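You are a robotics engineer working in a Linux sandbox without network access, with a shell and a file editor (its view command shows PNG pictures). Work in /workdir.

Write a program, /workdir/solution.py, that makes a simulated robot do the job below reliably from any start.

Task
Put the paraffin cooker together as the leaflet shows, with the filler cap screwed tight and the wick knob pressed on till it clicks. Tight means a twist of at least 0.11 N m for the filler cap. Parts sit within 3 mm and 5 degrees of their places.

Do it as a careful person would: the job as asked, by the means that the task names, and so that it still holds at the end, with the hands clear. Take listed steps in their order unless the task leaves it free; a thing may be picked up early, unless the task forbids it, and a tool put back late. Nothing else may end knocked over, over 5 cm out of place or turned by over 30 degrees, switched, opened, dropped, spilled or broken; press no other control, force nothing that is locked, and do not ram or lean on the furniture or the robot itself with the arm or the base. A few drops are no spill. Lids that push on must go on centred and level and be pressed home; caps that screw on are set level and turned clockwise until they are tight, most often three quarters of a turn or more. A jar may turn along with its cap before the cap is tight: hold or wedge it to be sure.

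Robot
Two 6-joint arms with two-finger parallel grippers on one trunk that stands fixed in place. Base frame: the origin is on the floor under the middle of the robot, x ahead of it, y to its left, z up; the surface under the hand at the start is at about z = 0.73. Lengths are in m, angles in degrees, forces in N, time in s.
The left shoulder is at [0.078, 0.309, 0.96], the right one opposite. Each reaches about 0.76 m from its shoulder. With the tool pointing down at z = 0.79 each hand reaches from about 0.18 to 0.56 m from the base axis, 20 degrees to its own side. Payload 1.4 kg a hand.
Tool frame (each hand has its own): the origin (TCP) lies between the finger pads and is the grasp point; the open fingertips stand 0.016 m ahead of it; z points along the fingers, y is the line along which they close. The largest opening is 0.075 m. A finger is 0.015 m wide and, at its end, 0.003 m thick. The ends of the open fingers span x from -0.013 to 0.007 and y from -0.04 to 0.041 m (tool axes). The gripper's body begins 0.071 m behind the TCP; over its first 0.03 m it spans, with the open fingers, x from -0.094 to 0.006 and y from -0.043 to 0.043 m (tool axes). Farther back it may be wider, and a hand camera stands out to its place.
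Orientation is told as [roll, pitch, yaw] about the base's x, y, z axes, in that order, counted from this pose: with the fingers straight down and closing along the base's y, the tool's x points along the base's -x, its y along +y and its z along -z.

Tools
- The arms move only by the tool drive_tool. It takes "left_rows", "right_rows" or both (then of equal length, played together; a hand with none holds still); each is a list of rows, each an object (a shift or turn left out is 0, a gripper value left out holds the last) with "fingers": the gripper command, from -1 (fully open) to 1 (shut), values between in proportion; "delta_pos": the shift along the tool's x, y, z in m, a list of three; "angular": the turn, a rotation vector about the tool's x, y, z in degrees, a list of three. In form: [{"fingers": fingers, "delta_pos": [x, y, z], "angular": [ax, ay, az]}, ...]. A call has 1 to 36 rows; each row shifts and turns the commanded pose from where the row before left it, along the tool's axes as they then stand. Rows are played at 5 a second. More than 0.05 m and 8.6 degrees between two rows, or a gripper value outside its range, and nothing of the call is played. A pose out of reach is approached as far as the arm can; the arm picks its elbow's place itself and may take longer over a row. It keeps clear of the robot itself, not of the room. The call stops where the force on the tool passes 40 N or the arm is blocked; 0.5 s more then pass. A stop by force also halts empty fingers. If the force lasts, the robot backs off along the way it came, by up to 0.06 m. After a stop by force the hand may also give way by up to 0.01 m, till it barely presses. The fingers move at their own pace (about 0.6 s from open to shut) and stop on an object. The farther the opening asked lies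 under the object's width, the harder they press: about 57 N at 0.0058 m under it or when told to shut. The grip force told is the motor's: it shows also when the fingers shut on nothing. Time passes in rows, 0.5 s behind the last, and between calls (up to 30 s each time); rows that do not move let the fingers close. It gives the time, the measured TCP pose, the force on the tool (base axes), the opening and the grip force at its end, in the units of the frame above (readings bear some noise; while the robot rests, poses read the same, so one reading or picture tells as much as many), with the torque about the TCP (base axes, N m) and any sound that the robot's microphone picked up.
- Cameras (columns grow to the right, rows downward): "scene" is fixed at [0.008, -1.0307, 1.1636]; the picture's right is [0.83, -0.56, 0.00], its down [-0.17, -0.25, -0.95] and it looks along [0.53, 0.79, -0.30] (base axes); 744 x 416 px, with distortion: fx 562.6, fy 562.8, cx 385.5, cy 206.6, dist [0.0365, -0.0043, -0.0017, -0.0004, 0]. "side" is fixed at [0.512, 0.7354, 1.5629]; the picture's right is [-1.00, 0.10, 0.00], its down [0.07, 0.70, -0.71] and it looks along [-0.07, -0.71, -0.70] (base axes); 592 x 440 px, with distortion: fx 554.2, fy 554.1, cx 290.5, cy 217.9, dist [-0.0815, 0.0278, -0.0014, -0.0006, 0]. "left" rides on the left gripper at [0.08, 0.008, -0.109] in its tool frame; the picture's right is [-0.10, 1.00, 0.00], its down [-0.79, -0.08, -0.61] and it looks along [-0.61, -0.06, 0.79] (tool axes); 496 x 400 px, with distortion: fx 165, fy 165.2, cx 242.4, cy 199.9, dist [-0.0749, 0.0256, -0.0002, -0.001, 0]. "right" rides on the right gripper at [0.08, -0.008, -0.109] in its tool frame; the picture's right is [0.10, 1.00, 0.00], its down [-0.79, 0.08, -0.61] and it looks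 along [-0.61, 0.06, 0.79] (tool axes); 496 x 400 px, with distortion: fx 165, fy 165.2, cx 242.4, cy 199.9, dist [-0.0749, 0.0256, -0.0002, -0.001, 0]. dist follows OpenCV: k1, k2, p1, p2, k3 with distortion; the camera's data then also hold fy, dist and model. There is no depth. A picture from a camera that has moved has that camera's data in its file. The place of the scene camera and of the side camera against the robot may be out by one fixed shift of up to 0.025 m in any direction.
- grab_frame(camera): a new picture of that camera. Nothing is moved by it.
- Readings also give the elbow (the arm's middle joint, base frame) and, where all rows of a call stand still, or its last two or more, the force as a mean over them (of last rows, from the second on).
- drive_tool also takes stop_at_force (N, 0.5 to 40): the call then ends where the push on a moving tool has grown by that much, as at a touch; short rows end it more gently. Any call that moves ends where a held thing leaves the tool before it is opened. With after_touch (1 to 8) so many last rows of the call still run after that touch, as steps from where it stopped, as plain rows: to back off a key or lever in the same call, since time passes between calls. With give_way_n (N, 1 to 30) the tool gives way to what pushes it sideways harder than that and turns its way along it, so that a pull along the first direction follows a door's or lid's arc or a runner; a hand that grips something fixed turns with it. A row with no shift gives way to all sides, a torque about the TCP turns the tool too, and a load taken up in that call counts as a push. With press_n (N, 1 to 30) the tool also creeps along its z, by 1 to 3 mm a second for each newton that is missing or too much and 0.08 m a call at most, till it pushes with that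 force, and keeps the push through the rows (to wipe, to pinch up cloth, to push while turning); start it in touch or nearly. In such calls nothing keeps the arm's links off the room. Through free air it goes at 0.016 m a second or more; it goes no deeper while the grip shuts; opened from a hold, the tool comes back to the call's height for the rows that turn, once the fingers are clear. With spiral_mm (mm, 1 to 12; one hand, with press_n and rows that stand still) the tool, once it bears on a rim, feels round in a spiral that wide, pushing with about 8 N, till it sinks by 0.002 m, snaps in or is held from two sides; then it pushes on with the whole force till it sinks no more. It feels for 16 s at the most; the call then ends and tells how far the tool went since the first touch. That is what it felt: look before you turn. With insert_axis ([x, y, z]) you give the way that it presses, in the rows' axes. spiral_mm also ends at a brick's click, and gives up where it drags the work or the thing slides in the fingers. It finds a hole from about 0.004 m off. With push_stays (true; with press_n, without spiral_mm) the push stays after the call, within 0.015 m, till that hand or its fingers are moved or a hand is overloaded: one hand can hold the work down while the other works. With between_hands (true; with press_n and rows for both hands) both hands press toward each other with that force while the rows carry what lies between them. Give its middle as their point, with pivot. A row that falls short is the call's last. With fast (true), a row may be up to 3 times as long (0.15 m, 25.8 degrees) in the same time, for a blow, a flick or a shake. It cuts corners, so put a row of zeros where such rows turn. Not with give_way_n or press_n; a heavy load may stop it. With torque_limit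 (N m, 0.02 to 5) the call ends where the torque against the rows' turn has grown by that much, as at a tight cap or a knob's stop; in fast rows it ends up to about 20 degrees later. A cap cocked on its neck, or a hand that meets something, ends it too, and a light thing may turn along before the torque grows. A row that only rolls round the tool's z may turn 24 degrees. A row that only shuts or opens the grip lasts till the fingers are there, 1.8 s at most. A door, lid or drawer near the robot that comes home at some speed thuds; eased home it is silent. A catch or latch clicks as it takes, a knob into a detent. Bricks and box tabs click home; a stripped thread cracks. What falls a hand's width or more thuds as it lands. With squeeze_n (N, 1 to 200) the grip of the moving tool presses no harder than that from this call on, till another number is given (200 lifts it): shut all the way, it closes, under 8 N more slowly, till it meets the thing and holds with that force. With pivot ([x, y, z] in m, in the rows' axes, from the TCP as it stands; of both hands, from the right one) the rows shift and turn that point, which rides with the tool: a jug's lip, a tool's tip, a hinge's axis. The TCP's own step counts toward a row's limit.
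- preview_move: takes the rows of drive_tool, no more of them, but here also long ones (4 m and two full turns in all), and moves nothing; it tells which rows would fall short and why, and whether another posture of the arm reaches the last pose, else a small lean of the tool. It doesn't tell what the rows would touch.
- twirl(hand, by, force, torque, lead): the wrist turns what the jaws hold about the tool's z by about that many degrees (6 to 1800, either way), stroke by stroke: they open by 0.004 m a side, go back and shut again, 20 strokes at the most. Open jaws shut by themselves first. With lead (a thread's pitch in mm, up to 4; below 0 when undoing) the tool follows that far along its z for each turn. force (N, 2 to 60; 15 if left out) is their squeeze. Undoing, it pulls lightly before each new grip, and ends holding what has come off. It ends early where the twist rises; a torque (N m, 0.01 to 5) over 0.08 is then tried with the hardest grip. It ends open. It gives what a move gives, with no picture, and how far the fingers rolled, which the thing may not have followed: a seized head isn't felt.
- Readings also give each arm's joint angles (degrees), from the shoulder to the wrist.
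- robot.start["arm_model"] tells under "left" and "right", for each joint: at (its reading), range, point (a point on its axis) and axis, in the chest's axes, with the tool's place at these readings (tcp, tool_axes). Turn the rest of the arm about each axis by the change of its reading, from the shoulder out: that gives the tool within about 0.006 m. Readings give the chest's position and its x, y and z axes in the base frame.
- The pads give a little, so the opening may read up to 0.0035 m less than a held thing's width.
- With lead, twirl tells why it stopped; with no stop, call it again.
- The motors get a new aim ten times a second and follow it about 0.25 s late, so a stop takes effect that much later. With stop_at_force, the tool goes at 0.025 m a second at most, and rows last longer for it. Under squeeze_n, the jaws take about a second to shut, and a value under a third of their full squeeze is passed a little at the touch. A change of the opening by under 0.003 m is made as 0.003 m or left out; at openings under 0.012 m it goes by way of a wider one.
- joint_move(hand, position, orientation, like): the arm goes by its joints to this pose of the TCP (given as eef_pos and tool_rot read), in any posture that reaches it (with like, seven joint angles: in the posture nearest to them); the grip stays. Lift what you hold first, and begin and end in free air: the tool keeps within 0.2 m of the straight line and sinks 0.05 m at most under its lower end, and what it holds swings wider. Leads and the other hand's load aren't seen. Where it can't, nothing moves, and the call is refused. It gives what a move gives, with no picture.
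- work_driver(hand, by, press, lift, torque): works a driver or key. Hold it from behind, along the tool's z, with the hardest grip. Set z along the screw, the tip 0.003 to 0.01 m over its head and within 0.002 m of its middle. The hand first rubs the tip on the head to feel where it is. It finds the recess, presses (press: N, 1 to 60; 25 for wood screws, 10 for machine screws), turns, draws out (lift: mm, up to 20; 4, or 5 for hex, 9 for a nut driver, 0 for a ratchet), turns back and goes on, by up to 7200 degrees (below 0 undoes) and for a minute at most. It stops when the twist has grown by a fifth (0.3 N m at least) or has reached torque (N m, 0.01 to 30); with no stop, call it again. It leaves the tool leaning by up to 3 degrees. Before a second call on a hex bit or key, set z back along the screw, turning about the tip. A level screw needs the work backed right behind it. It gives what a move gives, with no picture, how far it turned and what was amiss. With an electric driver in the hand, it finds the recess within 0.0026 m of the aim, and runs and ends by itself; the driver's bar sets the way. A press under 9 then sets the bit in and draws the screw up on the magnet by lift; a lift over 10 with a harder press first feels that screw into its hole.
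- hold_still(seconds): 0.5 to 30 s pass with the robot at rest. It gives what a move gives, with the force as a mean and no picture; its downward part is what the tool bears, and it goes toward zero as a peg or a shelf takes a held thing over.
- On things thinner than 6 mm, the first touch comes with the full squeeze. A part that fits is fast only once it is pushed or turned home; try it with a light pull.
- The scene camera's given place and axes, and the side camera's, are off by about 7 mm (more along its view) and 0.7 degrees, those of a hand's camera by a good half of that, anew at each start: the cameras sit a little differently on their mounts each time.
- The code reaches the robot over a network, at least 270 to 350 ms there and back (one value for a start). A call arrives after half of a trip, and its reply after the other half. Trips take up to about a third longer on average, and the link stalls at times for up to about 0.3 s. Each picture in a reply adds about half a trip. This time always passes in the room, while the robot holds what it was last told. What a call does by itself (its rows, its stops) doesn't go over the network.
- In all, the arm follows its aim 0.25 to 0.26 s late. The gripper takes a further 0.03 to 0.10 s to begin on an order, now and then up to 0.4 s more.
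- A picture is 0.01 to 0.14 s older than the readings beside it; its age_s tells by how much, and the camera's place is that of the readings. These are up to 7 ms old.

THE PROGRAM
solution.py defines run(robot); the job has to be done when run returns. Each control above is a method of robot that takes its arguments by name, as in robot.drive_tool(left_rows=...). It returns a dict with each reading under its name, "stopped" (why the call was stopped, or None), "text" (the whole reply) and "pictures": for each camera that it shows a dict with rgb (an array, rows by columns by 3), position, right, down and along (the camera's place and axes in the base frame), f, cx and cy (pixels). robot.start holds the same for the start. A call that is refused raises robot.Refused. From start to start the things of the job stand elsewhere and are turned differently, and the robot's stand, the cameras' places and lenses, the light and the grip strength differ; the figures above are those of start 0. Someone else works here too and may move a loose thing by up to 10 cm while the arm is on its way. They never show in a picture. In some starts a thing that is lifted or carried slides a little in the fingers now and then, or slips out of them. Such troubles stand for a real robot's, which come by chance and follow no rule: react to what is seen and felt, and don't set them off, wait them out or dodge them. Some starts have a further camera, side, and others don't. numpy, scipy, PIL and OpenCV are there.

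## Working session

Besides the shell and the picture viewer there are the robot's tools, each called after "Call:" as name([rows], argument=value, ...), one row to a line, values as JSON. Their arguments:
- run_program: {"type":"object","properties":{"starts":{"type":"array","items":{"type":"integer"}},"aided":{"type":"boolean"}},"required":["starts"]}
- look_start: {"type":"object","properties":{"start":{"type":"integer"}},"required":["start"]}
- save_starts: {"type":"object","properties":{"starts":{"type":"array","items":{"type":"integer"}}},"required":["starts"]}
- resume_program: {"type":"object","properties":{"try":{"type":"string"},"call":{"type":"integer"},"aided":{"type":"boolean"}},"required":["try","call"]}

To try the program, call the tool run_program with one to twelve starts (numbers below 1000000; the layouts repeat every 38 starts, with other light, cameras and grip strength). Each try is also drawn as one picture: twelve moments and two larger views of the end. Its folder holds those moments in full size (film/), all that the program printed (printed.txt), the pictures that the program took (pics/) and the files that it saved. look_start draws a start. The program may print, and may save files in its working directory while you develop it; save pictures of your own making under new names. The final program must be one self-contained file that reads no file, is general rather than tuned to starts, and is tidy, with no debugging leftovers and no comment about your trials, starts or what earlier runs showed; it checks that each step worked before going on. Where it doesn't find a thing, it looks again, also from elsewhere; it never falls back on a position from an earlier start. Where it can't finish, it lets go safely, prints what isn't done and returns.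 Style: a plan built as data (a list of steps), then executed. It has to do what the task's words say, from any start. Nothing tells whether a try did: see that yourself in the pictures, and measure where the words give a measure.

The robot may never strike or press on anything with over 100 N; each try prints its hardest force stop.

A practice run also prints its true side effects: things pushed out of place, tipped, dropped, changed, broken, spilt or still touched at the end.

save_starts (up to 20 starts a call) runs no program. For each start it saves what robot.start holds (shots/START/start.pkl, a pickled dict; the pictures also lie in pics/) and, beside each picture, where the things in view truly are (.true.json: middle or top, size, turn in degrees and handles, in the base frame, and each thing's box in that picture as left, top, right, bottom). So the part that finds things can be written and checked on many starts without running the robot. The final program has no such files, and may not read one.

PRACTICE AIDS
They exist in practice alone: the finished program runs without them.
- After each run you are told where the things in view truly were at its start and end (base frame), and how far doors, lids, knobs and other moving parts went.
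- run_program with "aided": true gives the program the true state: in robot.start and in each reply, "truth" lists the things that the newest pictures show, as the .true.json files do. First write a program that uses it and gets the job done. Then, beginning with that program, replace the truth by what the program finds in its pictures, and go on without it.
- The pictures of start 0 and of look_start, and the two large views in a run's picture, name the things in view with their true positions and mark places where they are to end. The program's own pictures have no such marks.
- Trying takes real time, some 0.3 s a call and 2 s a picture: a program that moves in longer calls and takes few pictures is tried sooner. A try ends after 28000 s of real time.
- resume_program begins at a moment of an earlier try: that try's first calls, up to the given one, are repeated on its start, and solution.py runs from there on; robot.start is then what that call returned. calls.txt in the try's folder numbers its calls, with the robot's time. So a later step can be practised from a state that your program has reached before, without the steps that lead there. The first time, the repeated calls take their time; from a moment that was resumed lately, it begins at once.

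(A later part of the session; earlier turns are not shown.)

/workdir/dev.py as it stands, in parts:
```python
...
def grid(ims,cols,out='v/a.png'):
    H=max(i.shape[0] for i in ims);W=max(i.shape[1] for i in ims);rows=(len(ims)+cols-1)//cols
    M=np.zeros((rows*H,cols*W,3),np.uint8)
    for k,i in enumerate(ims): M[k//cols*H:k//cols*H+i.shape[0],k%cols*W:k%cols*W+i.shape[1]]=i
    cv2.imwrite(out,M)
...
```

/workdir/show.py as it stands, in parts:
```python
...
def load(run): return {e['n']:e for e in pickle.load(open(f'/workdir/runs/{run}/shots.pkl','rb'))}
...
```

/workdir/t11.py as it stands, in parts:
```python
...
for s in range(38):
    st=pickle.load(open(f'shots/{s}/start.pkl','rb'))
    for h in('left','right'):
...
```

```bash
cd /workdir; cat src/motion.py
```

```text
# --------------------------------------------------------------------------- moving

class Trouble(Exception):
    """A step did not go as it should."""


class Room:
    """The things that are in a hand's way, as they stand now."""

    # The robot's own stand and the feet of its arms.
    STAND = Kind(1, 1, [], bulk=[(60, y, 0, 50, 0, 270) for y in (-300, 300)],
                 slabs=[((-120, -400, 0), (110, 400, 175))])

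    def __init__(self, things):
        placed = [(thing.world, thing.kind) for thing in things] + [(frame(TABLE * UP), self.STAND)]
        back = np.array([inverse(T) for T, kind in placed for _ in kind.bulk])
        bulk = np.concatenate([kind.bulk for _, kind in placed])
        self.turn, self.shift = back[:, :3, :3], (back[:, :3, 3] - bulk[:, :3])[..., None]
        self.half, self.ring = bulk[:, 3:6, None], bulk[:, 6:]

    def clearance(self, balls):
        P = self.turn @ balls[:, :3].T + self.shift
        P[:, 0] = np.where(self.ring >= 0, np.hypot(P[:, 0], P[:, 1]) - self.ring, P[:, 0])
        d = np.abs(P) - self.half
        gaps = np.sqrt((np.maximum(d, 0) ** 2).sum(1)) + np.minimum(d.max(1), 0)
        return (np.minimum(gaps.min(0), balls[:, 2] - TABLE + 0.006) - balls[:, 3]).min()


def between(A, B, t):
    return frame(A[:3, 3] + t * (B[:3, 3] - A[:3, 3]), A[:3, :3] @ rot_of(t * vector_of(A[:3, :3].T @ B[:3, :3])))


def span(A, B):
    """The shift and the turn from one frame to another."""
    step = twist(inverse(A) @ B)
    return np.linalg.norm(step[:3]), np.linalg.norm(step[3:])


def eased(count):
    t = np.arange(1, count + 1) / count
    return t * t * (3 - 2 * t)


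class Hand(Arm):
    """An arm that can be moved. `command` is the pose that its motors are believed to aim at."""

    def __init__(self, robot, name):
        super().__init__(name)
        self.robot, self.held, self.heard = robot, None, ''
        self.note(robot.start)
        self.command, self.trust = self.reading, 1

    def note(self, reply):
        roll, pitch, yaw = np.array(reply[self.name + '_tool_rot']) * DEG
        self.reading = frame(reply[self.name + '_eef_pos'], rot_z(yaw) @ rot_y(pitch) @ rot_x(roll) @ DOWN)
        self.opening = reply[self.name + '_opening']
        self.force = np.array(reply.get(self.name + '_mean force', reply[self.name + '_ft_force']))
        self.moment = np.array(reply[self.name + '_moment'])

    def shoot(self):
        return Shot(self, self.robot.grab_frame(camera=self.name)['pictures'][self.name])

    @property
    def lag(self):
        """How far the tool is held back from its command; about 2 N push it back by 1 mm."""
        return self.reading[:3, 3] - self.command[:3, 3]

    @property
    def load(self):
        """Balls that fill the hand and what it holds, in the tool frame."""
        balls = hand_balls(self.opening)
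        if self.held is not None:
            part = self.held.kind.balls
            balls = np.r_[balls, np.c_[apply(self.held.pose, part[:, :3]), part[:, 3]]]
        return balls

    def play(self, poses, opening=None, **options):
        """Commands the poses one by one; tells whether it got through them all."""
        self.heard = ''
        for first in range(0, len(poses), 36):
            chain = [self.command, *poses[first:first + 36]]
            steps = [twist(inverse(a) @ b) for a, b in zip(chain, chain[1:])]
            rows = [{'delta_pos': s[:3].tolist(), 'angular': (s[3:] / DEG).tolist()} for s in steps]
            if opening is not None:
                rows[0]['fingers'] = float(np.clip(1 - 2 * opening / WIDEST, -1, 1))
            reply = self.robot.drive_tool(**{self.name + '_rows': rows}, **options)
            self.note(reply)
            self.heard += reply['text']
            self.command = chain[-1]
            cut_short = bool(reply['stopped']) or 'out of reach' in reply['text']
            if cut_short or 'press_n' in options:
                self.command, self.trust = self.reading, 0
            if cut_short:
                return False
        return True

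    def rest(self):
        """In free air the tool stands at its command, so the belief about that is corrected."""
        if np.linalg.norm(self.lag) > 0.003:
            self.trust = 0
        self.command = between(self.command, self.reading, 1 / (self.trust + 1))
        self.trust = min(self.trust + 1, 5)

    def jaws(self, opening, **options):
        self.play([self.command] * 4, opening, **options)

    def slide(self, goal, step=0.012, **options):
        """Takes the command along a straight line."""
        shift, turn = span(self.command, goal)
        count = int(1.5 * max(shift / step, turn / (5 * DEG))) + 1
        return self.play([between(self.command, goal, t) for t in eased(count)], **options)

    def glide(self, T, step=0.012, **options):
        """Takes the tool along a straight line through free air, till it is truly at T."""
        goal = self.reading_for(T)
        done = self.slide(goal, step, **options)
        if done:
            self.rest()
            if span(self.reading, goal)[0] > 0.0025:
                done = self.slide(goal, step, **options)
        return done

    def sweep(self, postures):
        """Goes through these joint readings, halting at each."""
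        poses, q = [], self.solve(self.command)[0]
        for goal in postures:
            count = 2
            while True:
                leg = [self.chain(q + t * (goal - q))[0] for t in np.r_[0, eased(count)]]
                worst = max(max(shift / 0.04, turn / (8 * DEG)) for shift, turn in map(span, leg, leg[1:]))
                if worst < 1:
                    break
                count = int(count * worst) + 1
            poses, q = poses + leg[1:] + leg[-1:], goal
        done = self.play(poses[:-1])
        if done:
            self.rest()
        return done

    def raised(self, T, height):
        """A posture with the tool lifted to this height; it leans or draws back if it has to."""
        p, R = T[:3, 3], T[:3, :3]
        outward = unit((p - self.base) * [1, 1, 0])
        for back, lean in ((0, 0), (0, 10), (0.03, 0), (0.03, 10), (0.03, 20), (0.07, 20), (0.12, 30)):
            q, room = self.posture(frame(np.r_[p[:2], max(height, p[2])] - back * outward,
                                         rot_of(np.cross(outward, UP) * lean * DEG) @ R))
            if room > 1 * DEG:
                return q
        return None

    def leeway(self, room, route, load):
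        """By how much a route keeps clearer of the room than it has to."""
        ends = [self.balls(q, load) for q in (route[0], route[-1])]
        allowed = [min(room.clearance(balls) - 0.003, 0.02) for balls in ends]
        least = np.inf
        for a, b in zip(route, route[1:]):
            count = int(np.abs(self.balls(a, load) - self.balls(b, load)).max() / 0.012) + 2
            for t in np.arange(1, count + 1) / count:
                balls = self.balls(a + t * (b - a), load)
                need = min(0.025, *(gap + 0.2 * np.abs(balls - end).max() for gap, end in zip(allowed, ends)))
                least = min(least, room.clearance(balls) - need)
                if least < -0.012:
                    return least
        return least

    def route(self, room, start, goal, load):
        """The postures of a low way between two postures that keeps clear of the room."""
        A, B = (self.footing(self.errors) @ self.chain(q + self.errors[:6])[0] for q in (start, goal))
        home = self.posture(frame(self.base + (0.3, 0, 0.09), attitude(0, 40 * DEG)))[0]
        routes = [[]]
        for height in np.arange(min(A[2, 3], B[2, 3]) + 0.03, 1.13, 0.03):
            up, down = self.raised(A, height), self.raised(B, height)
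            if up is not None and down is not None:
                routes.append([up] * bool(height > A[2, 3]) + [down] * bool(height > B[2, 3]))
        routes += [[*way[:1], home, *way[-1:]] for way in routes[::-2]]
        best, most = None, -0.012
        for way in routes:
            leeway = self.leeway(room, [start, *way, goal], load)
            if leeway > most:
                best, most = [*way, goal], leeway
            if leeway >= 0:
                break
        if best is None:
            raise Trouble(f'the {self.name} hand finds no clear way')
        return best

    def travel(self, room, T):
        start, (goal, reach) = self.solve(self.command)[0], self.solve(self.reading_for(T))
        if reach < -2 * DEG:
            raise Trouble(f'the {self.name} hand does not reach that far')
        if not self.sweep(self.route(room, start, goal, self.load)) and span(self.tool, T)[0] > 0.008:
            raise Trouble(f'the {self.name} hand was stopped on its way')

    def strain(self, room, T, rises, load):
        """How awkward it is to stand at T and to rise from there; infinite if it can't be done."""
        postures = []
        for rise in rises:
            postures.append(self.posture(shifted(T, rise * UP)))
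            if postures[-1][1] < 2 * DEG:
                return np.inf
        reach = min(r for _, r in postures) / DEG
        gap = min(room.clearance(self.balls(q, load)) for q, _ in postures) / MM
        if gap < 1.5:
            return np.inf
        q = postures[0][0]
        return 8 / reach + 10 / min(gap, 25) + 0.3 * q[4] ** 2 + 0.15 * q[5] ** 2
```

```bash
cd /workdir; cat src/work.py src/devlog.py
```

```text
# --------------------------------------------------------------------------- the plan

class Step:
    """One part and its place on the tank, in mm.

    The part's foot clears everything at `over`, meets its seat's rim at `mouth` and ends at `seat`.
    """

    def __init__(self, name, kind, at, over, mouth, seat, fasten=None):
        self.name, self.kind, self.fasten = name, kind, fasten
        self.at = np.array([*at, 0]) * MM
        self.over, self.mouth, self.seat = over * MM, mouth * MM, seat * MM


MIDDLE = (0, 0)
PLAN = [
    Step('filler strainer', STRAINER, NECK, over=79, mouth=78.4, seat=56.4),
    Step('wick knob', KNOB, SPINDLE, over=86, mouth=86, seat=71, fasten='click'),
    Step('filler cap', CAP, NECK, over=89, mouth=88.4, seat=75, fasten='screw'),
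    Step('wick carrier', CARRIER, MIDDLE, over=83, mouth=73.5, seat=62),
    Step('inner flame tube', INNER_TUBE, MIDDLE, over=104, mouth=100, seat=72),
    Step('outer flame tube', OUTER_TUBE, MIDDLE, over=158, mouth=73.5, seat=68),
    Step('burner jacket', JACKET, MIDDLE, over=158, mouth=74.8, seat=68),
    Step('flame spreader', SPREADER, MIDDLE, over=163, mouth=157, seat=147),
    *(Step(f'leg {i + 1}', LEG, at, over=80, mouth=75, seat=55) for i, at in enumerate(SOCKETS)),
    Step('cooker top', TOP, MIDDLE, over=183, mouth=180, seat=168),
    Step('pot stand', POT_STAND, MIDDLE, over=198, mouth=196, seat=183),
]

LEANS = np.array([0, 10, 20, 28, 35, 42, 48, 54]) * DEG
YAWS = np.arange(24) * 15 * DEG


def heading(T):
    return np.arctan2(T[1, 0], T[0, 0])


class Way:
    """Which hand takes a part, and how."""

    def __init__(self, cost, hand=None, grip=None, lean=0.0, yaw=0.0):
        self.cost, self.hand, self.grip, self.lean, self.yaw = cost, hand, grip, lean, yaw

    def tool(self, part):
        return self.grip.tool(part.place, self.yaw + (heading(part.world) if part.kind.keyed else 0), self.lean)


class Assembly:
    def __init__(self, robot):
        self.robot = robot
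        self.hands = [Hand(robot, 'left'), Hand(robot, 'right')]
        self.tank, self.rack = Thing('tank', TANK), Thing('leg rack', RACK)
        self.parts = {step.name: Thing(step.name, step.kind) for step in PLAN}
        self.tracker = Tracker(self.hands, [self.tank, self.rack, *self.parts.values()])

    def room(self, *but):
        return Room([t for t in self.tracker.known() if t not in but and not isinstance(t.parent, Hand)])

    # ----- looking

    def shoot(self, hand):
        shot = hand.shoot()
        self.tracker.arrive(hand, shot.reading)
        return shot

    def follow(self, shot, thing):
        """Takes in where a picture shows a thing; tells whether it is there."""
        fit = self.tracker.measure(shot, thing)
        good = fit.count >= 15 and fit.quality > 0.35 and fit.surprise < 5
        if good:
            self.tracker.accept(fit)
        return good

    def look(self, hand, *wanted):
        shot = self.shoot(hand)
        seen = [self.follow(shot, thing) for thing in wanted]
        for thing in self.tracker.known():
            if thing not in wanted and thing.parent is None and thing.kind is not RACK:
                if np.linalg.norm(thing.place - shot.camera[:3, 3]) < 0.36:
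                    self.follow(shot, thing)
        return all(seen)

    # ----- choosing

    def ways(self, part, goal, rise):
        """The ways of taking a part and setting it down at the frame `goal`, the easiest first."""
        kind, room, found = part.kind, self.room(part), []
        lift = kind.height + 0.015
        for hand in self.hands:
            for grip in kind.grips:
                yaws = YAWS[::6] if grip.square else YAWS
                load = hand_balls(grip.opening)
                for lean in LEANS:
                    def strains(T, rises):
                        turn = heading(T) if kind.keyed else 0
                        return np.array([hand.strain(room, grip.tool(T[:3, 3], turn + yaw, lean), rises, load)
                                         for yaw in yaws])

                    taking = strains(part.world, (0, lift - grip.tip))
                    if np.isfinite(taking).any():
                        setting = strains(goal, (0, rise))
                        classes = len(yaws) // 4 if kind.keyed else 1
                        total = taking + np.resize(setting.reshape(-1, classes).min(0), len(yaws))
                        found.append(Way(total.min() + 1.5 * (lean - 0.15) ** 2, hand, grip, lean,
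                                         yaws[total.argmin()]))
        return sorted((way for way in found if np.isfinite(way.cost)), key=lambda way: way.cost)

    def park(self, hand):
        T = frame(hand.base + (0.2, 0.17 * hand.side, 0.04), attitude(0.5 * hand.side, 20 * DEG))
        if span(hand.tool, T)[0] > 0.03:
            hand.travel(self.room(), T)

    def other(self, hand):
        return self.hands[hand is self.hands[0]]

    # ----- taking

    def take(self, part, way):
        hand, grip = way.hand, way.grip
        above = (part.kind.height - grip.tip + 0.015) * UP
        self.park(self.other(hand))
        hand.jaws(grip.opening)
        hand.travel(self.room(), shifted(way.tool(part), above))
        if not self.look(hand, part):
            raise Trouble(f'the {part.name} is not where it was')
        hand.glide(shifted(way.tool(part), above))
        if not hand.glide(way.tool(part), stop_at_force=12):
            raise Trouble(f'the fingers met something on the way down to the {part.name}')
        self.look(hand, part)
        hand.glide(way.tool(part))
        hand.jaws(0.0)
        if abs(hand.opening - grip.width) > 0.004:
            raise Trouble(f'the fingers missed the {part.name}')
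        self.tracker.reparent(part, hand)
        hand.held = part
        self.centre_in_hand(part, grip)
        hand.glide(shifted(hand.tool, 0.012 * UP), step=0.005)

    def centre_in_hand(self, part, grip):
        """The fingers have pushed the part to their middle."""
        back = inverse(part.pose)
        pinch, across = apply(back, PINCH), back[:3, 1]
        self.tracker.loosen(part, spread_of(0.4, 0.3, 0.7, 0.7), pinch)
        self.tracker.cov[part.slots, part.slots][:3, :3] += np.outer(across, across) * 0.002 ** 2
        axis = pinch[2] * UP
        off = apply(part.pose, axis)[1] + grip.offset[1]
        self.tracker.constrain(part, [np.r_[across, np.cross(axis, across)]], [-off], [0.0005])

    # ----- setting

    def upright(self, hand, goal, turn):
        """The tool's frame that stands the held part at `goal`, turned by so much."""
        return goal @ frame(R=rot_z(turn)) @ inverse(hand.held.pose)

    def best_turn(self, hand, goal, rise, opening):
        turns = YAWS[::6] if hand.held.kind.keyed else YAWS
        room, load = self.room(), hand_balls(opening)
        strains = [hand.strain(room, self.upright(hand, goal, turn), (0, rise), load) for turn in turns]
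        if not np.isfinite(min(strains)):
            raise Trouble(f'the {hand.name} hand cannot bring the {hand.held.name} there')
        return turns[np.argmin(strains)]

    def height(self, part):
        return (inverse(self.tank.world) @ part.world)[2, 3]

    def bring(self, hand, step, grip):
        part = hand.held
        top = step.over + 0.012
        turn = self.best_turn(hand, self.tank.world @ frame(step.at + step.seat * UP), top - step.seat,
                              grip.width + 0.008)

        def aim(height):
            return self.upright(hand, self.tank.world @ frame(step.at + height * UP), turn)

        hand.travel(self.room(), aim(top))
        self.look(hand, self.tank, part)
        hand.glide(aim(top))
        hand.glide(aim(step.mouth + 0.005), step=0.005)
        self.look(hand, self.tank, part)
        return aim

    def onward(self, hand, T, step=0.002, **options):
        return hand.slide(hand.command @ inverse(hand.reading) @ hand.reading_for(T), step, **options)

    def let_go(self, hand, grip, parent):
        part = hand.held
        hand.glide(hand.tool)
        hand.jaws(grip.width + 0.008)
        self.tracker.reparent(part, parent)
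        hand.held = None
        hand.glide(shifted(hand.tool, (part.kind.height - grip.tip + 0.015) * UP), step=0.006)


import pickle, time, sys, traceback
np.set_printoptions(precision=1, suppress=True, linewidth=200)
OUT = open('out.txt', 'w', buffering=1); SHOTS = []; CALLS = [0]; STATE = {}
def log(*a): print(f'[{CALLS[0]}]', *a, file=OUT)
def _wrap(cls, name, after=None, before=None):
    f = getattr(cls, name)
    def g(self, *a, **k):
        if before: before(self, *a, **k)
        r = f(self, *a, **k)
        if after: after(self, r, *a, **k)
        return r
    setattr(cls, name, g)
class Counted:
    def __init__(s, r): s._r = r; s.start = r.start; s.Refused = r.Refused; s.last = r.start
    def __getattr__(s, n):
        f = getattr(s._r, n)
        def g(*a, **k):
            CALLS[0] += 1; r = f(*a, **k); s.last = r
            if 'time' in r: STATE['t'] = r['time']
            if 'truth' in r: STATE['truth'] = r['truth']
            odd = [l for l in r['text'].split('\n') if not (l.startswith(('left_', 'right_', 'chest', 'time')) or 'joints allow' in l)]
            if odd and n != 'grab_frame': log('   SAYS', ' | '.join(odd)[:400])
            return r
        return g
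def _shot(self, shot, hand):
    SHOTS.append(dict(n=CALLS[0], hand=hand.name, shot=shot, fits=[])); STATE['job'] = self
    STATE['snap'] = SHOTS[-1]
def snapshot(job):
    if SHOTS and 'shot' in SHOTS[-1]:
        e = SHOTS[-1]; sh = e.pop('shot'); p = sh.picture
        e.update(rgb=p.rgb.astype('u1'), focal=p.focal, centre=p.centre, dist=p.dist, told=p.told, cam=sh.camera, reading=sh.reading, opening=sh.arm.opening, eye=sh.arm.eye,
                 things={t.name: t.world for t in job.tracker.known()}, errors=sh.arm.errors.copy())
        if e['fits']: log('   look', e['n'], e['hand'], ' '.join(e['fits']))
_wrap(Assembly, 'shoot', after=_shot, before=lambda s, h: snapshot(s))
_wrap(Hand, 'play', before=lambda s, *a, **k: 'job' in STATE and snapshot(STATE['job']))
def _meas(self, fit, shot, thing, slack=None):
    if SHOTS and fit.count >= 10:
        SHOTS[-1]['fits'].append(f"{thing.name.split()[0][:5] if 'tube' in thing.name else thing.name.split()[-1][:5]}{'~' if slack is not None else ''}:{fit.count}/{fit.quality:.2f}/{fit.surprise:.1f}")
_wrap(Tracker, 'measure', after=_meas)
def rel(job, part, at=None):
    T = inverse(job.tank.world) @ part.world
    return f"{(T[:3,3]-(0 if at is None else at))/MM} tilt {T[:2,2]/DEG}"
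def dump():
    if 'job' in STATE: snapshot(STATE['job'])
    pickle.dump(SHOTS, open('shots.pkl', 'wb'))
```

```bash
cd /workdir; cat src/x1.py src/x2.py fake.py show.py; ls shots/0 shots/0/pics; cat shots/0/pics/000_scene.true.json | head -c 5000
```

```text
SURVEY = [(0.27, 0.40, 0.97, 15, 12), (0.42, 0.36, 0.96, 10, 35), (0.30, 0.20, 0.96, -20, 15), (0.42, 0.14, 0.95, 0, 35), (0.36, 0.05, 0.94, -60, 20), (0.33, 0.0, 0.95, 10, 15)]
def aided_setup(job, robot):
    T = robot.start['truth']; legs = sorted({tuple(t['centre']) for t in T if t['name'] == 'cooker leg'})
    def pose(t): return frame(t['centre'][:2] + [TABLE], rot_z((t['yaw'] + 90) * DEG))
    for t in T:
        th = job.tank if t['name'] == 'cooker tank' else job.parts.get(t['name'])
        if th: job.tracker.put(th, None, pose(t), spread_of(.6, .1, .05, .5))
    job.tracker.put(job.rack, None, frame([np.mean(legs, 0)[0], legs[0][1], TABLE]), spread_of(.6, .1, .05, .5))
    for i, c in enumerate(legs): job.tracker.put(job.parts[f'leg {i+1}'], None, frame([c[0], c[1], .736]), spread_of(.6, .1, .5, .5))
    for h in job.hands:
        log('seat', job.tracker.seat_camera(Shot(h, robot.start['pictures'][h.name])), h.errors[16:19] / MM)
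    for h in job.hands:
        job.park(job.other(h))
        for x, y, z, yaw, lean in SURVEY:
            h.travel(job.room(), frame((x, y * h.side, z), attitude(yaw * h.side * DEG, lean * DEG)))
            job.look(h, job.tank, job.parts['cooker top'])
        log(h.name, h.errors[:6] / DEG, h.errors[6:9] / MM, h.errors[9:12] / DEG, h.errors[16:19] / MM)
def state(job, hand, step, tag):
    log(tag, rel(job, hand.held, step.at), 'lag', hand.lag / MM, 'F', hand.force, 'M', np.round(hand.moment, 2).tolist(), 'open', hand.opening)
def screw_test(job, hand, step, grip):
    part = hand.held; goal = job.tank.world @ frame(step.at + job.height(part) * UP)
    room = job.room(); load = hand_balls(grip.width + .008)
    now = heading(inverse(goal) @ part.world); turns = now + np.arange(-120, 121, 10) * DEG
    okk = np.isfinite([hand.strain(room, job.upright(hand, goal, t), (0,), load) for t in turns]); log('range', okk.astype(int))
    lo = hi = 12
    while lo > 0 and okk[lo - 1]: lo -= 1
    while hi < 24 and okk[hi + 1]: hi += 1
    i = 12; total = 0; z = job.height(part)
    for stroke in range(12):
        while i > lo:
            j = max(lo, i - 3); goal = job.tank.world @ frame(step.at + (z - .003) * UP)
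            hand.play([hand.reading_for(job.upright(hand, goal, t)) for t in np.linspace(turns[i], turns[j], 7)[1:]] + [hand.reading_for(job.upright(hand, goal, turns[j]))] * 3)
            total += (i - j) * 10; i = j; z = job.height(part)
            state(job, hand, step, f'turned {total} rotlag {vector_of(hand.reading[:3,:3]@hand.command[:3,:3].T)/DEG}')
            if abs(hand.moment[2]) > .5: break
        job.tracker.loosen(job.tank, spread_of(2, 0, 0, 3)); job.look(hand, job.tank)
        tr = {t['name']: t for t in STATE['truth']}; log('truth', tr.get('filler cap'), tr['cooker tank'])
        hand.glide(hand.tool); hand.jaws(grip.width + .008)
        if total > 650 or i > lo: break
        goal = job.tank.world @ frame(step.at + z * UP)
        hand.play([hand.reading_for(job.upright(hand, goal, t)) for t in np.linspace(turns[lo], turns[hi], (hi - lo) * 2 + 1)[1:]]); i = hi
        hand.jaws(0)
    job.tracker.reparent(part, job.tank); hand.held = None; hand.glide(shifted(hand.tool, .04 * UP))
def run(robot):
    robot = Counted(robot); job = Assembly(robot); t0 = time.time()
    try:
        aided_setup(job, robot)
        key = round(job.tank.place[0] * 200) / 200
        sel = {0.42: [3, 4, 5, 6, 7], 0.385: [8, 9, 10, 11, 12, 13], 0.305: [2], 0.445: [2], 0.45: [8, 9, 10, 11, 12, 13], 0.375: [3, 4, 5, 6, 7]}
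        sel = sel[min(sel, key=lambda k: abs(k - job.tank.place[0]))]
        for step in [PLAN[i] for i in sel]:
            part = job.parts[step.name]
            try:
                ways = job.ways(part, job.tank.world @ frame(step.at + step.seat * UP), step.over + .012 - step.seat)
                if not ways: log('NO WAY', step.name); continue
                w = ways[0]; hand = w.hand
                log('==', step.name, hand.name, 'lean', round(w.lean / DEG), 'yaw', round(wrap(w.yaw) / DEG), 'cost', round(w.cost, 2), 't', STATE.get('t'), 'real', round(time.time() - t0))
                job.take(part, w); log('held', part.pose[:3, 3] / MM, hand.opening)
                job.look(hand, part); log('held', part.pose[:3, 3] / MM)
                aim = job.bring(hand, step, w.grip); state(job, hand, step, 'over')
                if step.kind is TOP:
                    o = job.other(hand); hand.glide(aim(step.over + .02)); robot.grab_frame(camera='scene')
                    c = job.tank.place
                    o.travel(job.room(), frame((c[0] - .13, c[1] + o.side * .15, .925), attitude(-o.side * 40 * DEG, 62 * DEG))); job.look(o, job.tank)
                    o.travel(job.room(), frame((c[0] - .13, c[1] + o.side * .15, .88), attitude(-o.side * 40 * DEG, 70 * DEG))); job.look(o, job.tank)
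                hand.slide(hand.reading_for(aim(step.mouth + .002)), .002); state(job, hand, step, 'near')
                hand.slide(shifted(hand.command, -.008 * UP), .002); state(job, hand, step, 'in6')
                if hand.lag[2] > .003:
                    job.look(hand, job.tank, part); state(job, hand, step, 'blocked')
                    hand.play([hand.command] * 4, press_n=9, spiral_mm=4, insert_axis=(-hand.tool[2, :3]).tolist()); state(job, hand, step, 'spiral')
                hand.slide(shifted(hand.command, (step.seat - .012 - job.height(part)) * UP), .003, stop_at_force=10); state(job, hand, step, 'down')
                if step.kind is TOP: job.look(o, job.tank)
                if step.fasten == 'screw':
                    screw_test(job, hand, step, w.grip); continue
                if step.fasten:
                    for i in range(6 if step.fasten == 'click' else 2):
                        hand.slide(shifted(hand.command, -.003 * UP), .002); state(job, hand, step, 'push')
                        if 'snap' in hand.heard: break
                job.tracker.loosen(job.tank, spread_of(1, 0, 0, 1)); job.tracker.loosen(part, spread_of(1, 1, 1, 1))
                job.look(hand, job.tank, part); state(job, hand, step, 'seen')
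                step.seat = job.height(part)
                job.let_go(hand, w.grip, job.tank)
                job.tracker.loosen(part, spread_of(1, 1, 1, 1)); job.look(hand, job.tank, part); log('left', rel(job, part, step.at))
                tr = {t['name']: t for t in STATE['truth']}
                if step.name in tr and 'cooker tank' in tr: log('truth', tr[step.name], tr['cooker tank']['centre'], job.tank.place / MM)
            except Trouble as e:
                log('TROUBLE', e)
                if hand.held: break
                hand.jaws(w.grip.opening); hand.glide(shifted(hand.tool, .05 * UP))
        for h in job.hands: job.park(h)
    except Exception: log(traceback.format_exc())
    dump()
import re
def run(robot):
    robot = Counted(robot); job = Assembly(robot); h = job.hands[1]
    def probe(T, d, tag):
        q0 = h.solve(h.command)[0]; q1, r = h.solve(T)
        P = [h.command] + [h.chain(q0 + t * (q1 - q0))[0] for t in np.arange(1, 7) / 6] + [shifted(T, np.array(d) * i) for i in range(1, 31)]
        st = [twist(inverse(a) @ b) for a, b in zip(P, P[1:])]
        t = robot._r.preview_move(right_rows=[{'delta_pos': s[:3].tolist(), 'angular': (s[3:] / DEG).tolist()} for s in st])['text']
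        m = re.search(r"row (\d+): ([^;)]*)", t)
        if tag == 0: log(t[:900])
        if m:
            k = int(m.group(1)); B = apply(P[k], hand_balls(.075)[:, :3]); cam = apply(P[k], (.087, -.008, -.118))
            log(k, m.group(2)[:30], 'tcp', P[k][:3, 3] / MM, 'cam', cam / MM, 'lean', round(np.arccos(-T[2, 2]) / DEG), 'yaw', round(np.arctan2(-T[1, 0], -T[0, 0]) / DEG))
        else: log('free', P[-1][:3, 3] / MM, apply(P[-1], (.087, -.008, -.118)) / MM)
    n = 0
    for y in (-.1, -.3, -.55):
        for z in (.75, .8, .85, .88, .91):
            probe(frame((.39, y, z), attitude(0, 30 * DEG)), (-.006, 0, 0), n); n += 1
    for y in (0, -.1, -.5, -.6):
        probe(frame((.2, y, .97), attitude(0, 20 * DEG)), (0, 0, -.005), n)
    for y in (-.05, -.55):
        for z in (.75, .82):
            probe(frame((.3, y, z), attitude(np.sign(y + .3) * 90 * DEG, 0)), (-.006, 0, 0), n)
    L = job.hands[0]; L.sweep([L.solve(frame((.4, .05, .95), attitude(0, 20 * DEG)))[0]])
    for dx in (0, -.08, .08):
        probe(frame((.4 + dx, -.17, .95), attitude(0, 20 * DEG)), (0, .005, 0), n)
"""A kinematic stand-in for the robot, to test planning offline."""
import pickle,time
exec(open('/workdir/solution.py').read().split('import pickle, time, sys')[0])
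LAY=pickle.load(open('/workdir/v/layouts.pkl','rb'))
class Fake:
    Refused=Exception
    def __init__(s,start): s.start=pickle.load(open(f'/workdir/shots/{start}/start.pkl','rb'))
def setup(start):
    job=Assembly(Fake(start));T=LAY[start];legs=sorted({tuple(t['centre']) for t in T if t['name']=='cooker leg'})
    for t in T:
        th=job.tank if t['name']=='cooker tank' else job.parts.get(t['name'])
        if th: job.tracker.put(th,None,frame(t['centre'][:2]+[TABLE],rot_z((t['yaw']+90)*DEG)),spread_of(.6,.1,.05,.5))
    job.tracker.put(job.rack,None,frame([np.mean(legs,0)[0],legs[0][1],TABLE]),spread_of(.6,.1,.05,.5))
    for i,c in enumerate(legs): job.tracker.put(job.parts[f'leg {i+1}'],None,frame([c[0],c[1],.736]),spread_of(.6,.1,.5,.5))
    return job
if __name__=='__main__':
    import sys
    for s in map(int,sys.argv[1:]):
        job=setup(s);t=time.time();o=[]
        for step in PLAN:
            part=job.parts[step.name];W=job.ways(part,job.tank.world@frame(step.at+step.seat*UP),step.over+.012-step.seat)
            o.append(f'{W[0].hand.name[0]}{W[0].lean/DEG:.0f}/{W[0].cost:.1f}' if W else '--')
            job.tracker.put(part,job.tank,frame(step.at+step.seat*UP),spread_of(1,1,1,1))
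        print(s,job.tank.place[:2],' '.join(f'{x:8s}' for x in o),round(time.time()-t))
"""show.py run thing width n1 n2 ... : zoomed overlays of logged shots ('-' as thing: whole picture)"""
import sys,pickle,glob
exec(''.join(open(f'/workdir/src/{f}.py').read() for f in 'geom shape view hand parts arm track motion'.split()))
np.set_printoptions(precision=1,suppress=True,linewidth=200)
_d=open('/workdir/dev.py').read();exec(_d[_d.index('def virtual'):_d.index('def truth')])
KN={'tank':TANK,'leg rack':RACK,'filler strainer':STRAINER,'wick knob':KNOB,'filler cap':CAP,'wick carrier':CARRIER,'inner flame tube':INNER_TUBE,'outer flame tube':OUTER_TUBE,'burner jacket':JACKET,'flame spreader':SPREADER,'cooker top':TOP,'pot stand':POT_STAND,**{f'leg {i}':LEG for i in range(1,5)}}
def load(run): return {e['n']:e for e in pickle.load(open(f'/workdir/runs/{run}/shots.pkl','rb'))}
def picture(e):
    T=e['told'];return Picture(dict(rgb=e['rgb'],f=e['focal'][0],fy=e['focal'][1],cx=e['centre'][0],cy=e['centre'][1],dist=e['dist'],position=T[:3,3],right=T[:3,0],down=T[:3,1],along=T[:3,2]))
def pts(e,sp=.004):
    out=[]
    for n,W in e['things'].items():
        if n not in KN: continue
        E=edge_points(KN[n].solids,(inverse(W)@e['cam'])[:3,3],sp);P=apply(W,E[:,:3]);k=np.ones(len(P),bool)
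        for m,V in e['things'].items():
            if m!=n and m in KN and len(P): k&=~hidden(KN[m].solids,apply(inverse(V),apply(W,E[:,:3]+4e-4*E[:,6:9])),(inverse(V)@e['cam'])[:3,3])
        out.append((P[k&(apply(inverse(e['cam']),P)[:,2]>.02)],(0,255,255)))
    return out
def zoom(e,name,W,N=420,dots=True):
    p=picture(e)
    if name=='-':
        im=cv2.resize(e['rgb'][...,::-1],None,fx=1.5,fy=1.5,interpolation=cv2.INTER_CUBIC)
        for P,c in pts(e,.008) if dots else ():
            for a in (p.project(apply(inverse(e['cam']),P))+.5)*1.5-.5:
                if np.abs(a).max()<1e4: cv2.circle(im,tuple((a*16).astype(int).tolist()),10,c,-1,cv2.LINE_AA,4)
        im=im[::-1,::-1].copy()
    else:
        n=[k for k in e['things'] if name in k][0];im=virtual(p,e['cam'],apply(e['things'][n],KN[n].middle),W,N,pts(e) if dots else (),.8)
    cv2.putText(im,f"{e['n']} {e['hand']}",(3,14),0,.5,(255,255,0),1);return im
if __name__=='__main__':
    ims=[]
    for spec in sys.argv[2:]:
        run,name,W,ns=spec.split(':');S=load(run)
        for n in ns.split(','): ims.append(zoom(S[int(n.rstrip('n'))],name,float(W)/1000,dots=not n.endswith('n')))
    grid(ims,int(sys.argv[1]))
shots/0:
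pics
start.pkl

shots/0/pics:
000_left.json
000_left.png
000_left.true.json
000_right.json
000_right.png
000_right.true.json
000_scene.json
000_scene.png
000_scene.true.json
000_side.json
000_side.png
000_side.true.json
{"time_s": 0.0, "things": [{"name": "cooker tank", "centre": [0.512, -0.084, 0.773], "size": [0.196, 0.196, 0.086], "yaw": -92.0, "tilt": 0, "foot_top_z": [0.73, 0.816], "box": [285, 203, 381, 266]}, {"name": "wick carrier", "centre": [0.429, 0.08, 0.749], "size": [0.045, 0.045, 0.038], "yaw": 94.0, "tilt": 0, "foot_top_z": [0.73, 0.768], "box": [253, 216, 276, 238]}, {"name": "inner flame tube", "centre": [0.428, -0.343, 0.772], "size": [0.036, 0.036, 0.085], "yaw": -24.0, "tilt": 0, "foot_top_z": [0.73, 0.815], "box": [352, 256, 374, 313]}, {"name": "outer flame tube", "centre": [0.356, -0.163, 0.772], "size": [0.06, 0.06, 0.084], "yaw": -173.0, "tilt": 0, "foot_top_z": [0.73, 0.814], "box": [259, 231, 295, 287]}, {"name": "burner jacket", "centre": [0.435, -0.523, 0.777], "size": [0.1, 0.1, 0.094], "yaw": 17.0, "tilt": 0, "foot_top_z": [0.73, 0.824], "box": [399, 280, 474, 378]}, {"name": "flame spreader", "centre": [0.527, -0.253, 0.744], "size": [0.048, 0.048, 0.027], "yaw": 0.0, "tilt": 0, "foot_top_z": [0.73, 0.757], "box": [374, 261, 396, 278]}, {"name": "filler strainer", "centre": [0.446, 0.218, 0.746], "size": [0.024, 0.024, 0.032], "yaw": -21.0, "tilt": 0, "foot_top_z": [0.73, 0.762], "box": [244, 203, 254, 218]}, {"name": "cooker leg", "centre": [0.509, 0.285, 0.798], "size": [0.012, 0.012, 0.125], "yaw": -90.0, "tilt": 0, "foot_top_z": [0.736, 0.861], "box": [258, 156, 266, 197]}, {"name": "cooker leg", "centre": [0.554, 0.285, 0.798], "size": [0.012, 0.012, 0.125], "yaw": -90.0, "tilt": 0, "foot_top_z": [0.736, 0.861], "box": [275, 155, 282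, 194]}, {"name": "cooker leg", "centre": [0.599, 0.285, 0.798], "size": [0.012, 0.012, 0.125], "yaw": -90.0, "tilt": 0, "foot_top_z": [0.736, 0.861], "box": [291, 152, 298, 192]}, {"name": "cooker leg", "centre": [0.644, 0.285, 0.798], "size": [0.012, 0.012, 0.125], "yaw": -90.0, "tilt": 0, "foot_top_z": [0.736, 0.861], "box": [307, 151, 313, 189]}, {"name": "cooker top", "centre": [0.597, 0.146, 0.744], "size": [0.198, 0.198, 0.028], "yaw": -91.0, "tilt": 0, "foot_top_z": [0.73, 0.758], "box": [278, 193, 358, 220]}, {"name": "pot stand", "centre": [0.615, -0.523, 0.745], "size": [0.185, 0.185, 0.03], "yaw": -85.0, "tilt": 0, "foot_top_z": [0.73, 0.76], "box": [472, 286, 588, 355]}, {"name": "filler cap", "centre": [0.368, -0.066, 0.741], "size": [0.034, 0.034, 0.023], "yaw": 142.0, "tilt": 0, "foot_top_z": [0.73, 0.753], "box": [255, 248, 261, 264]}, {"name": "wick knob", "centre": [0.383, 0.249, 0.739], "size": [0.03, 0.03, 0.019], "yaw": 153.0, "tilt": 0, "foot_top_z": [0.73, 0.749], "box": [214, 209, 227, 220]}, {"name": "blue mailer right front ear", "centre": [0.374, 0.553, 0.731], "handles": [[0.378, 0.533, 0.731]], "moves": "turns", "axis": [-1.0, 0.0, 0.0], "pivot": [0.372, 0.578, 0.731], "now": -0.0, "shut_open": [90.0, 0.0], "box": [170, 187, 193, 193]}]}
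```

View /workdir/start0/pics/000_scene.png

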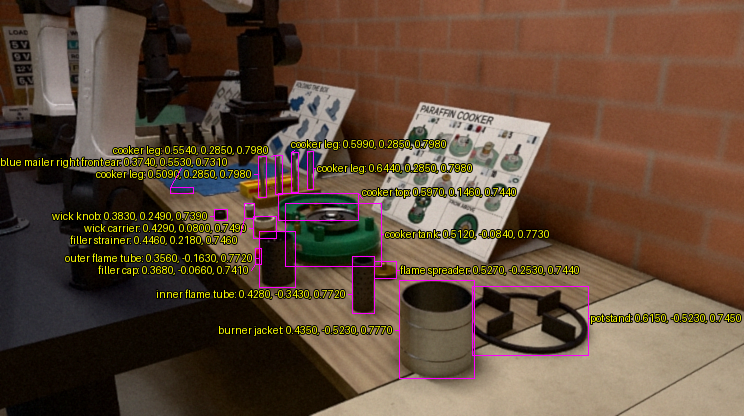

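View /workdir/start0/pics/000_side.png

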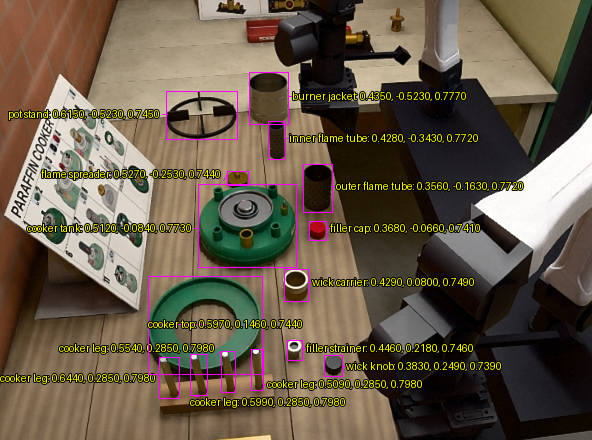

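```bash
cd /workdir; cat dev.py | sed -n '/def virtual/,/def truth/p'; python3 - <<'E'
import pickle
exec(open('show.py').read().split("if __name__")[0])
S=load('007_start8');print(sorted(S))
ns=sorted(S)[:12]
ims=[cv2.resize(S[n]['rgb'][::-1,::-1,::-1],None,fx=1,fy=1) for n in ns]
grid(ims,4)
E
```

```text
def virtual(pic,Tc,c0,W,N,pts=(),gamma=1):
    """picture re-projected to look straight at c0; pts: list of (points, colour)"""
    eye=Tc[:3,3];z=unit(c0-eye);x=unit(np.cross(z,UP));y=np.cross(z,x);d=np.linalg.norm(c0-eye)
    u,v=np.meshgrid(np.linspace(-W/2,W/2,N),np.linspace(-W/2,W/2,N))
    m=pic.project(apply(inverse(Tc),c0+u[...,None]*x+v[...,None]*y)).astype('f4')
    im=cv2.remap(pic.rgb[...,::-1],m[...,0],m[...,1],cv2.INTER_CUBIC);im=np.ascontiguousarray((255*(np.clip(im,0,255)/255)**gamma).astype('u1'))
    for P,col in pts:
        q=P-eye;k=d/(q@z);uv=(np.c_[q@x*k,q@y*k]/W+.5)*(N-1)
        for a in uv:
            if np.abs(a).max()<1e4: cv2.circle(im,tuple((a*16).astype(int).tolist()),14,col,-1,cv2.LINE_AA,4)
    return im
def grid(ims,cols,out='v/a.png'):
    H=max(i.shape[0] for i in ims);W=max(i.shape[1] for i in ims);rows=(len(ims)+cols-1)//cols
    M=np.zeros((rows*H,cols*W,3),np.uint8)
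    for k,i in enumerate(ims): M[k//cols*H:k//cols*H+i.shape[0],k%cols*W:k%cols*W+i.shape[1]]=i
    cv2.imwrite(out,M)
def truth(s):
[3, 5, 7, 9, 11, 13, 16, 18, 20, 22, 24, 26, 30]
```

View /workdir/v/a.png

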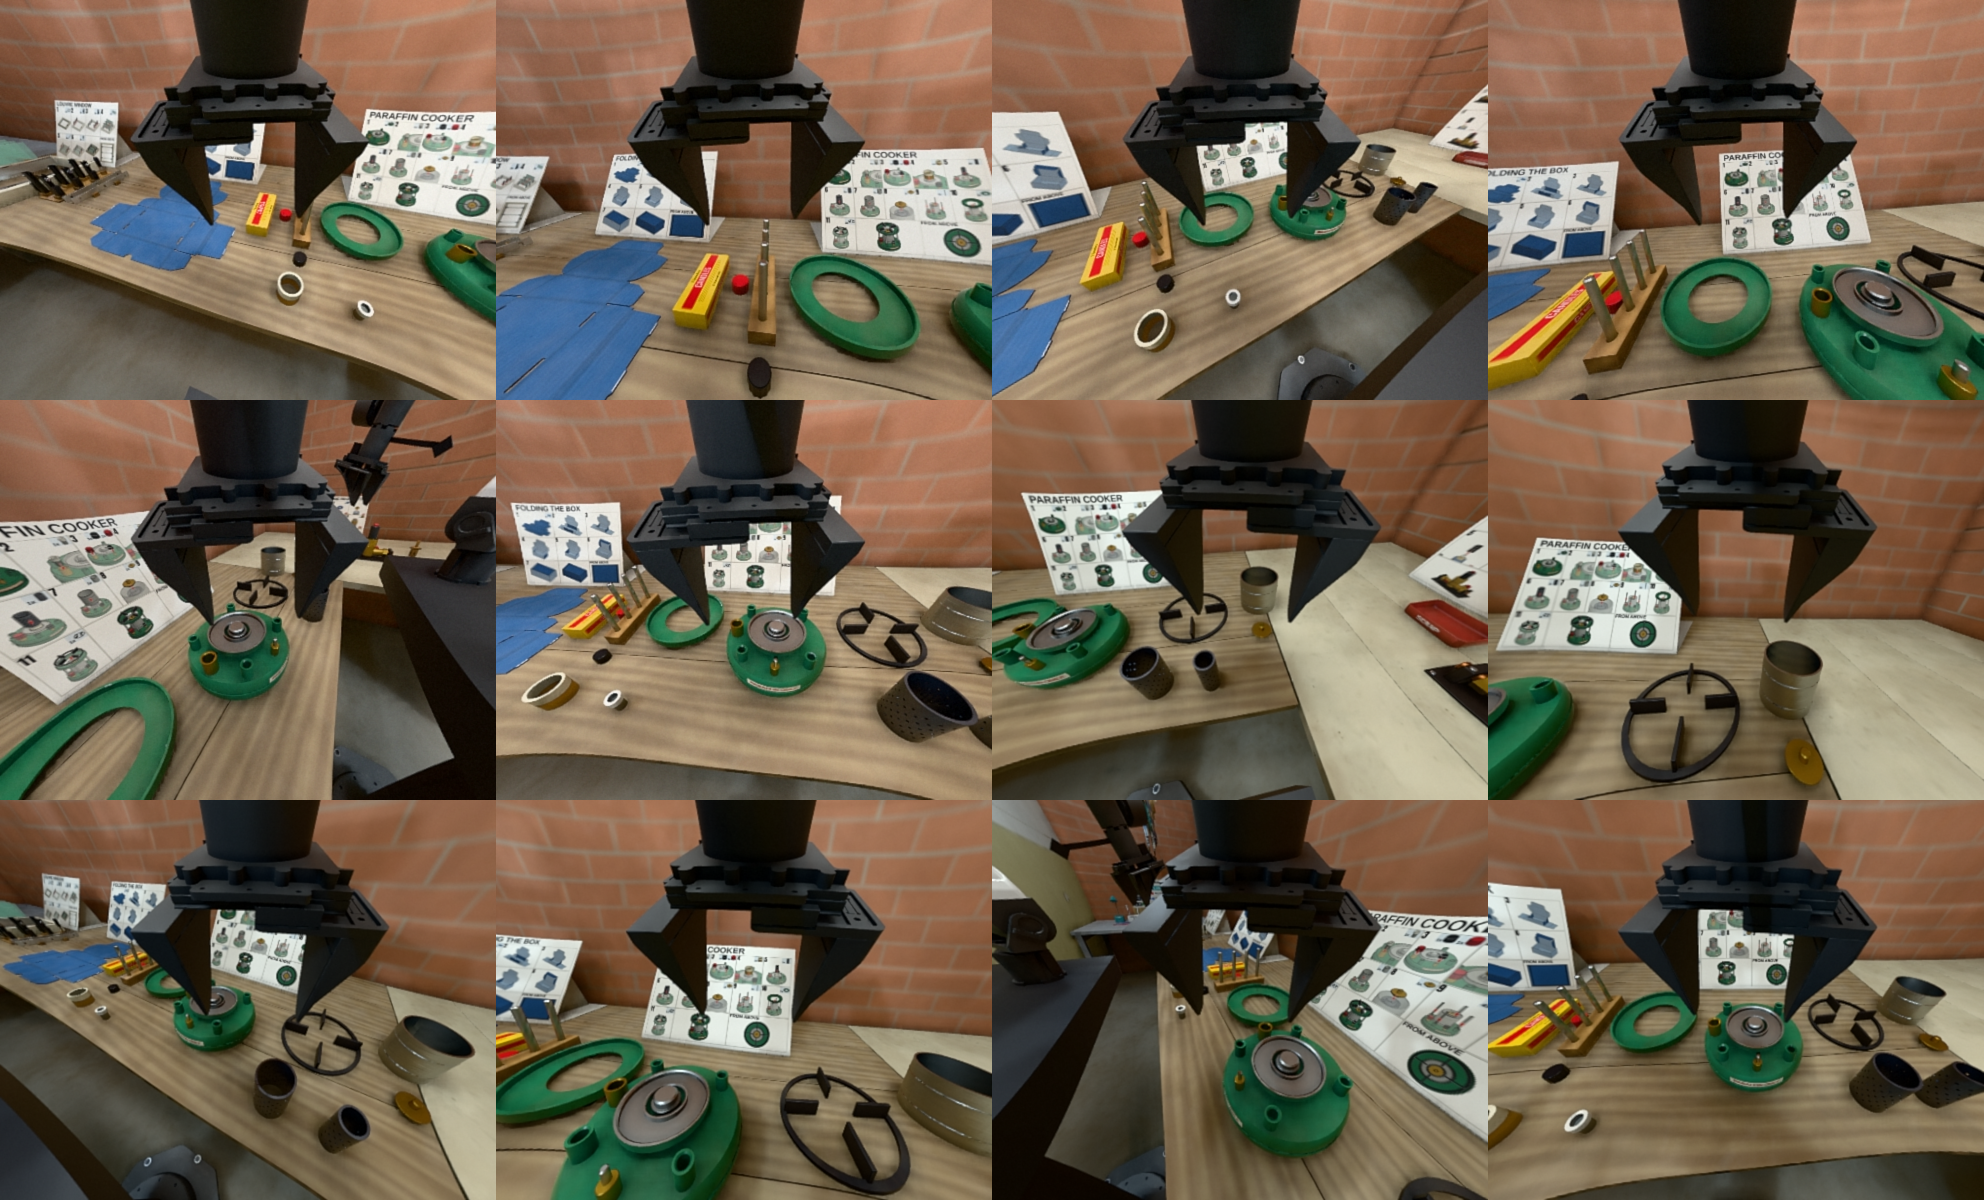

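```bash
cd /workdir; python3 - <<'E'
import pickle
exec(open('show.py').read().split("if __name__")[0])
ims=[]
for s in range(0,38):
    d=pickle.load(open(f'shots/{s}/start.pkl','rb'))['pictures']['right']['rgb']
    im=np.asarray(d)[::-1,::-1,::-1][170:400].copy();im=cv2.resize(im,None,fx=.62,fy=.62,interpolation=cv2.INTER_AREA);cv2.putText(im,str(s),(3,14),0,.5,(255,255,0),1);ims.append(im)
grid(ims,5)
L=pickle.load(open('v/layouts.pkl','rb'))
import collections
D=collections.defaultdict(list)
for s in range(38):
    tk=[t for t in L[s] if t['name']=='cooker tank'][0]['centre']
    for t in L[s]: D[t['name']].append(t['centre'][:2]+[t['centre'][0]-tk[0],t['centre'][1]-tk[1]])
np.set_printoptions(precision=2)
for k,v in D.items(): print(k,len(v),np.min(v,0),np.max(v,0))
E
```

```text
cooker tank 38 [ 0.29 -0.21  0.    0.  ] [0.54 0.01 0.   0.  ]
wick carrier 38 [ 0.21 -0.41 -0.18 -0.21] [0.53 0.42 0.15 0.47]
inner flame tube 38 [ 0.21 -0.55 -0.19 -0.41] [0.64 0.08 0.23 0.17]
outer flame tube 38 [ 0.21 -0.52 -0.2  -0.4 ] [ 0.52 -0.06  0.01  0.  ]
burner jacket 38 [ 0.2  -0.63 -0.13 -0.45] [ 0.69 -0.38  0.2  -0.32]
flame spreader 38 [ 0.24 -0.59 -0.19 -0.42] [ 0.65 -0.08  0.17  0.05]
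filler strainer 38 [ 0.24 -0.21 -0.22 -0.1 ] [0.7  0.39 0.27 0.47]
cooker leg 152 [ 0.31  0.18 -0.08  0.36] [0.65 0.39 0.21 0.41]
cooker top 38 [ 0.39  0.03 -0.01  0.22] [0.6  0.23 0.16 0.26]
pot stand 38 [ 0.41 -0.52 -0.01 -0.44] [ 0.61 -0.21  0.15 -0.21]
filler cap 38 [ 0.21 -0.16 -0.22 -0.02] [0.78 0.42 0.32 0.45]
wick knob 38 [ 0.19 -0.06 -0.19 -0.03] [0.76 0.45 0.29 0.48]
blue mailer right front ear 14 [ 0.32  0.45 -0.17  0.63] [ 0.37  0.6  -0.1   0.68]
blue mailer right inner wall 17 [ 0.31  0.39 -0.13  0.57] [ 0.41  0.58 -0.04  0.59]
candle pack 3 [0.37 0.35 0.04 0.49] [0.47 0.5  0.07 0.51]
cooker leaflet 2 [ 0.67 -0.06  0.29 -0.02] [ 0.67 -0.04  0.38  0.01]
```

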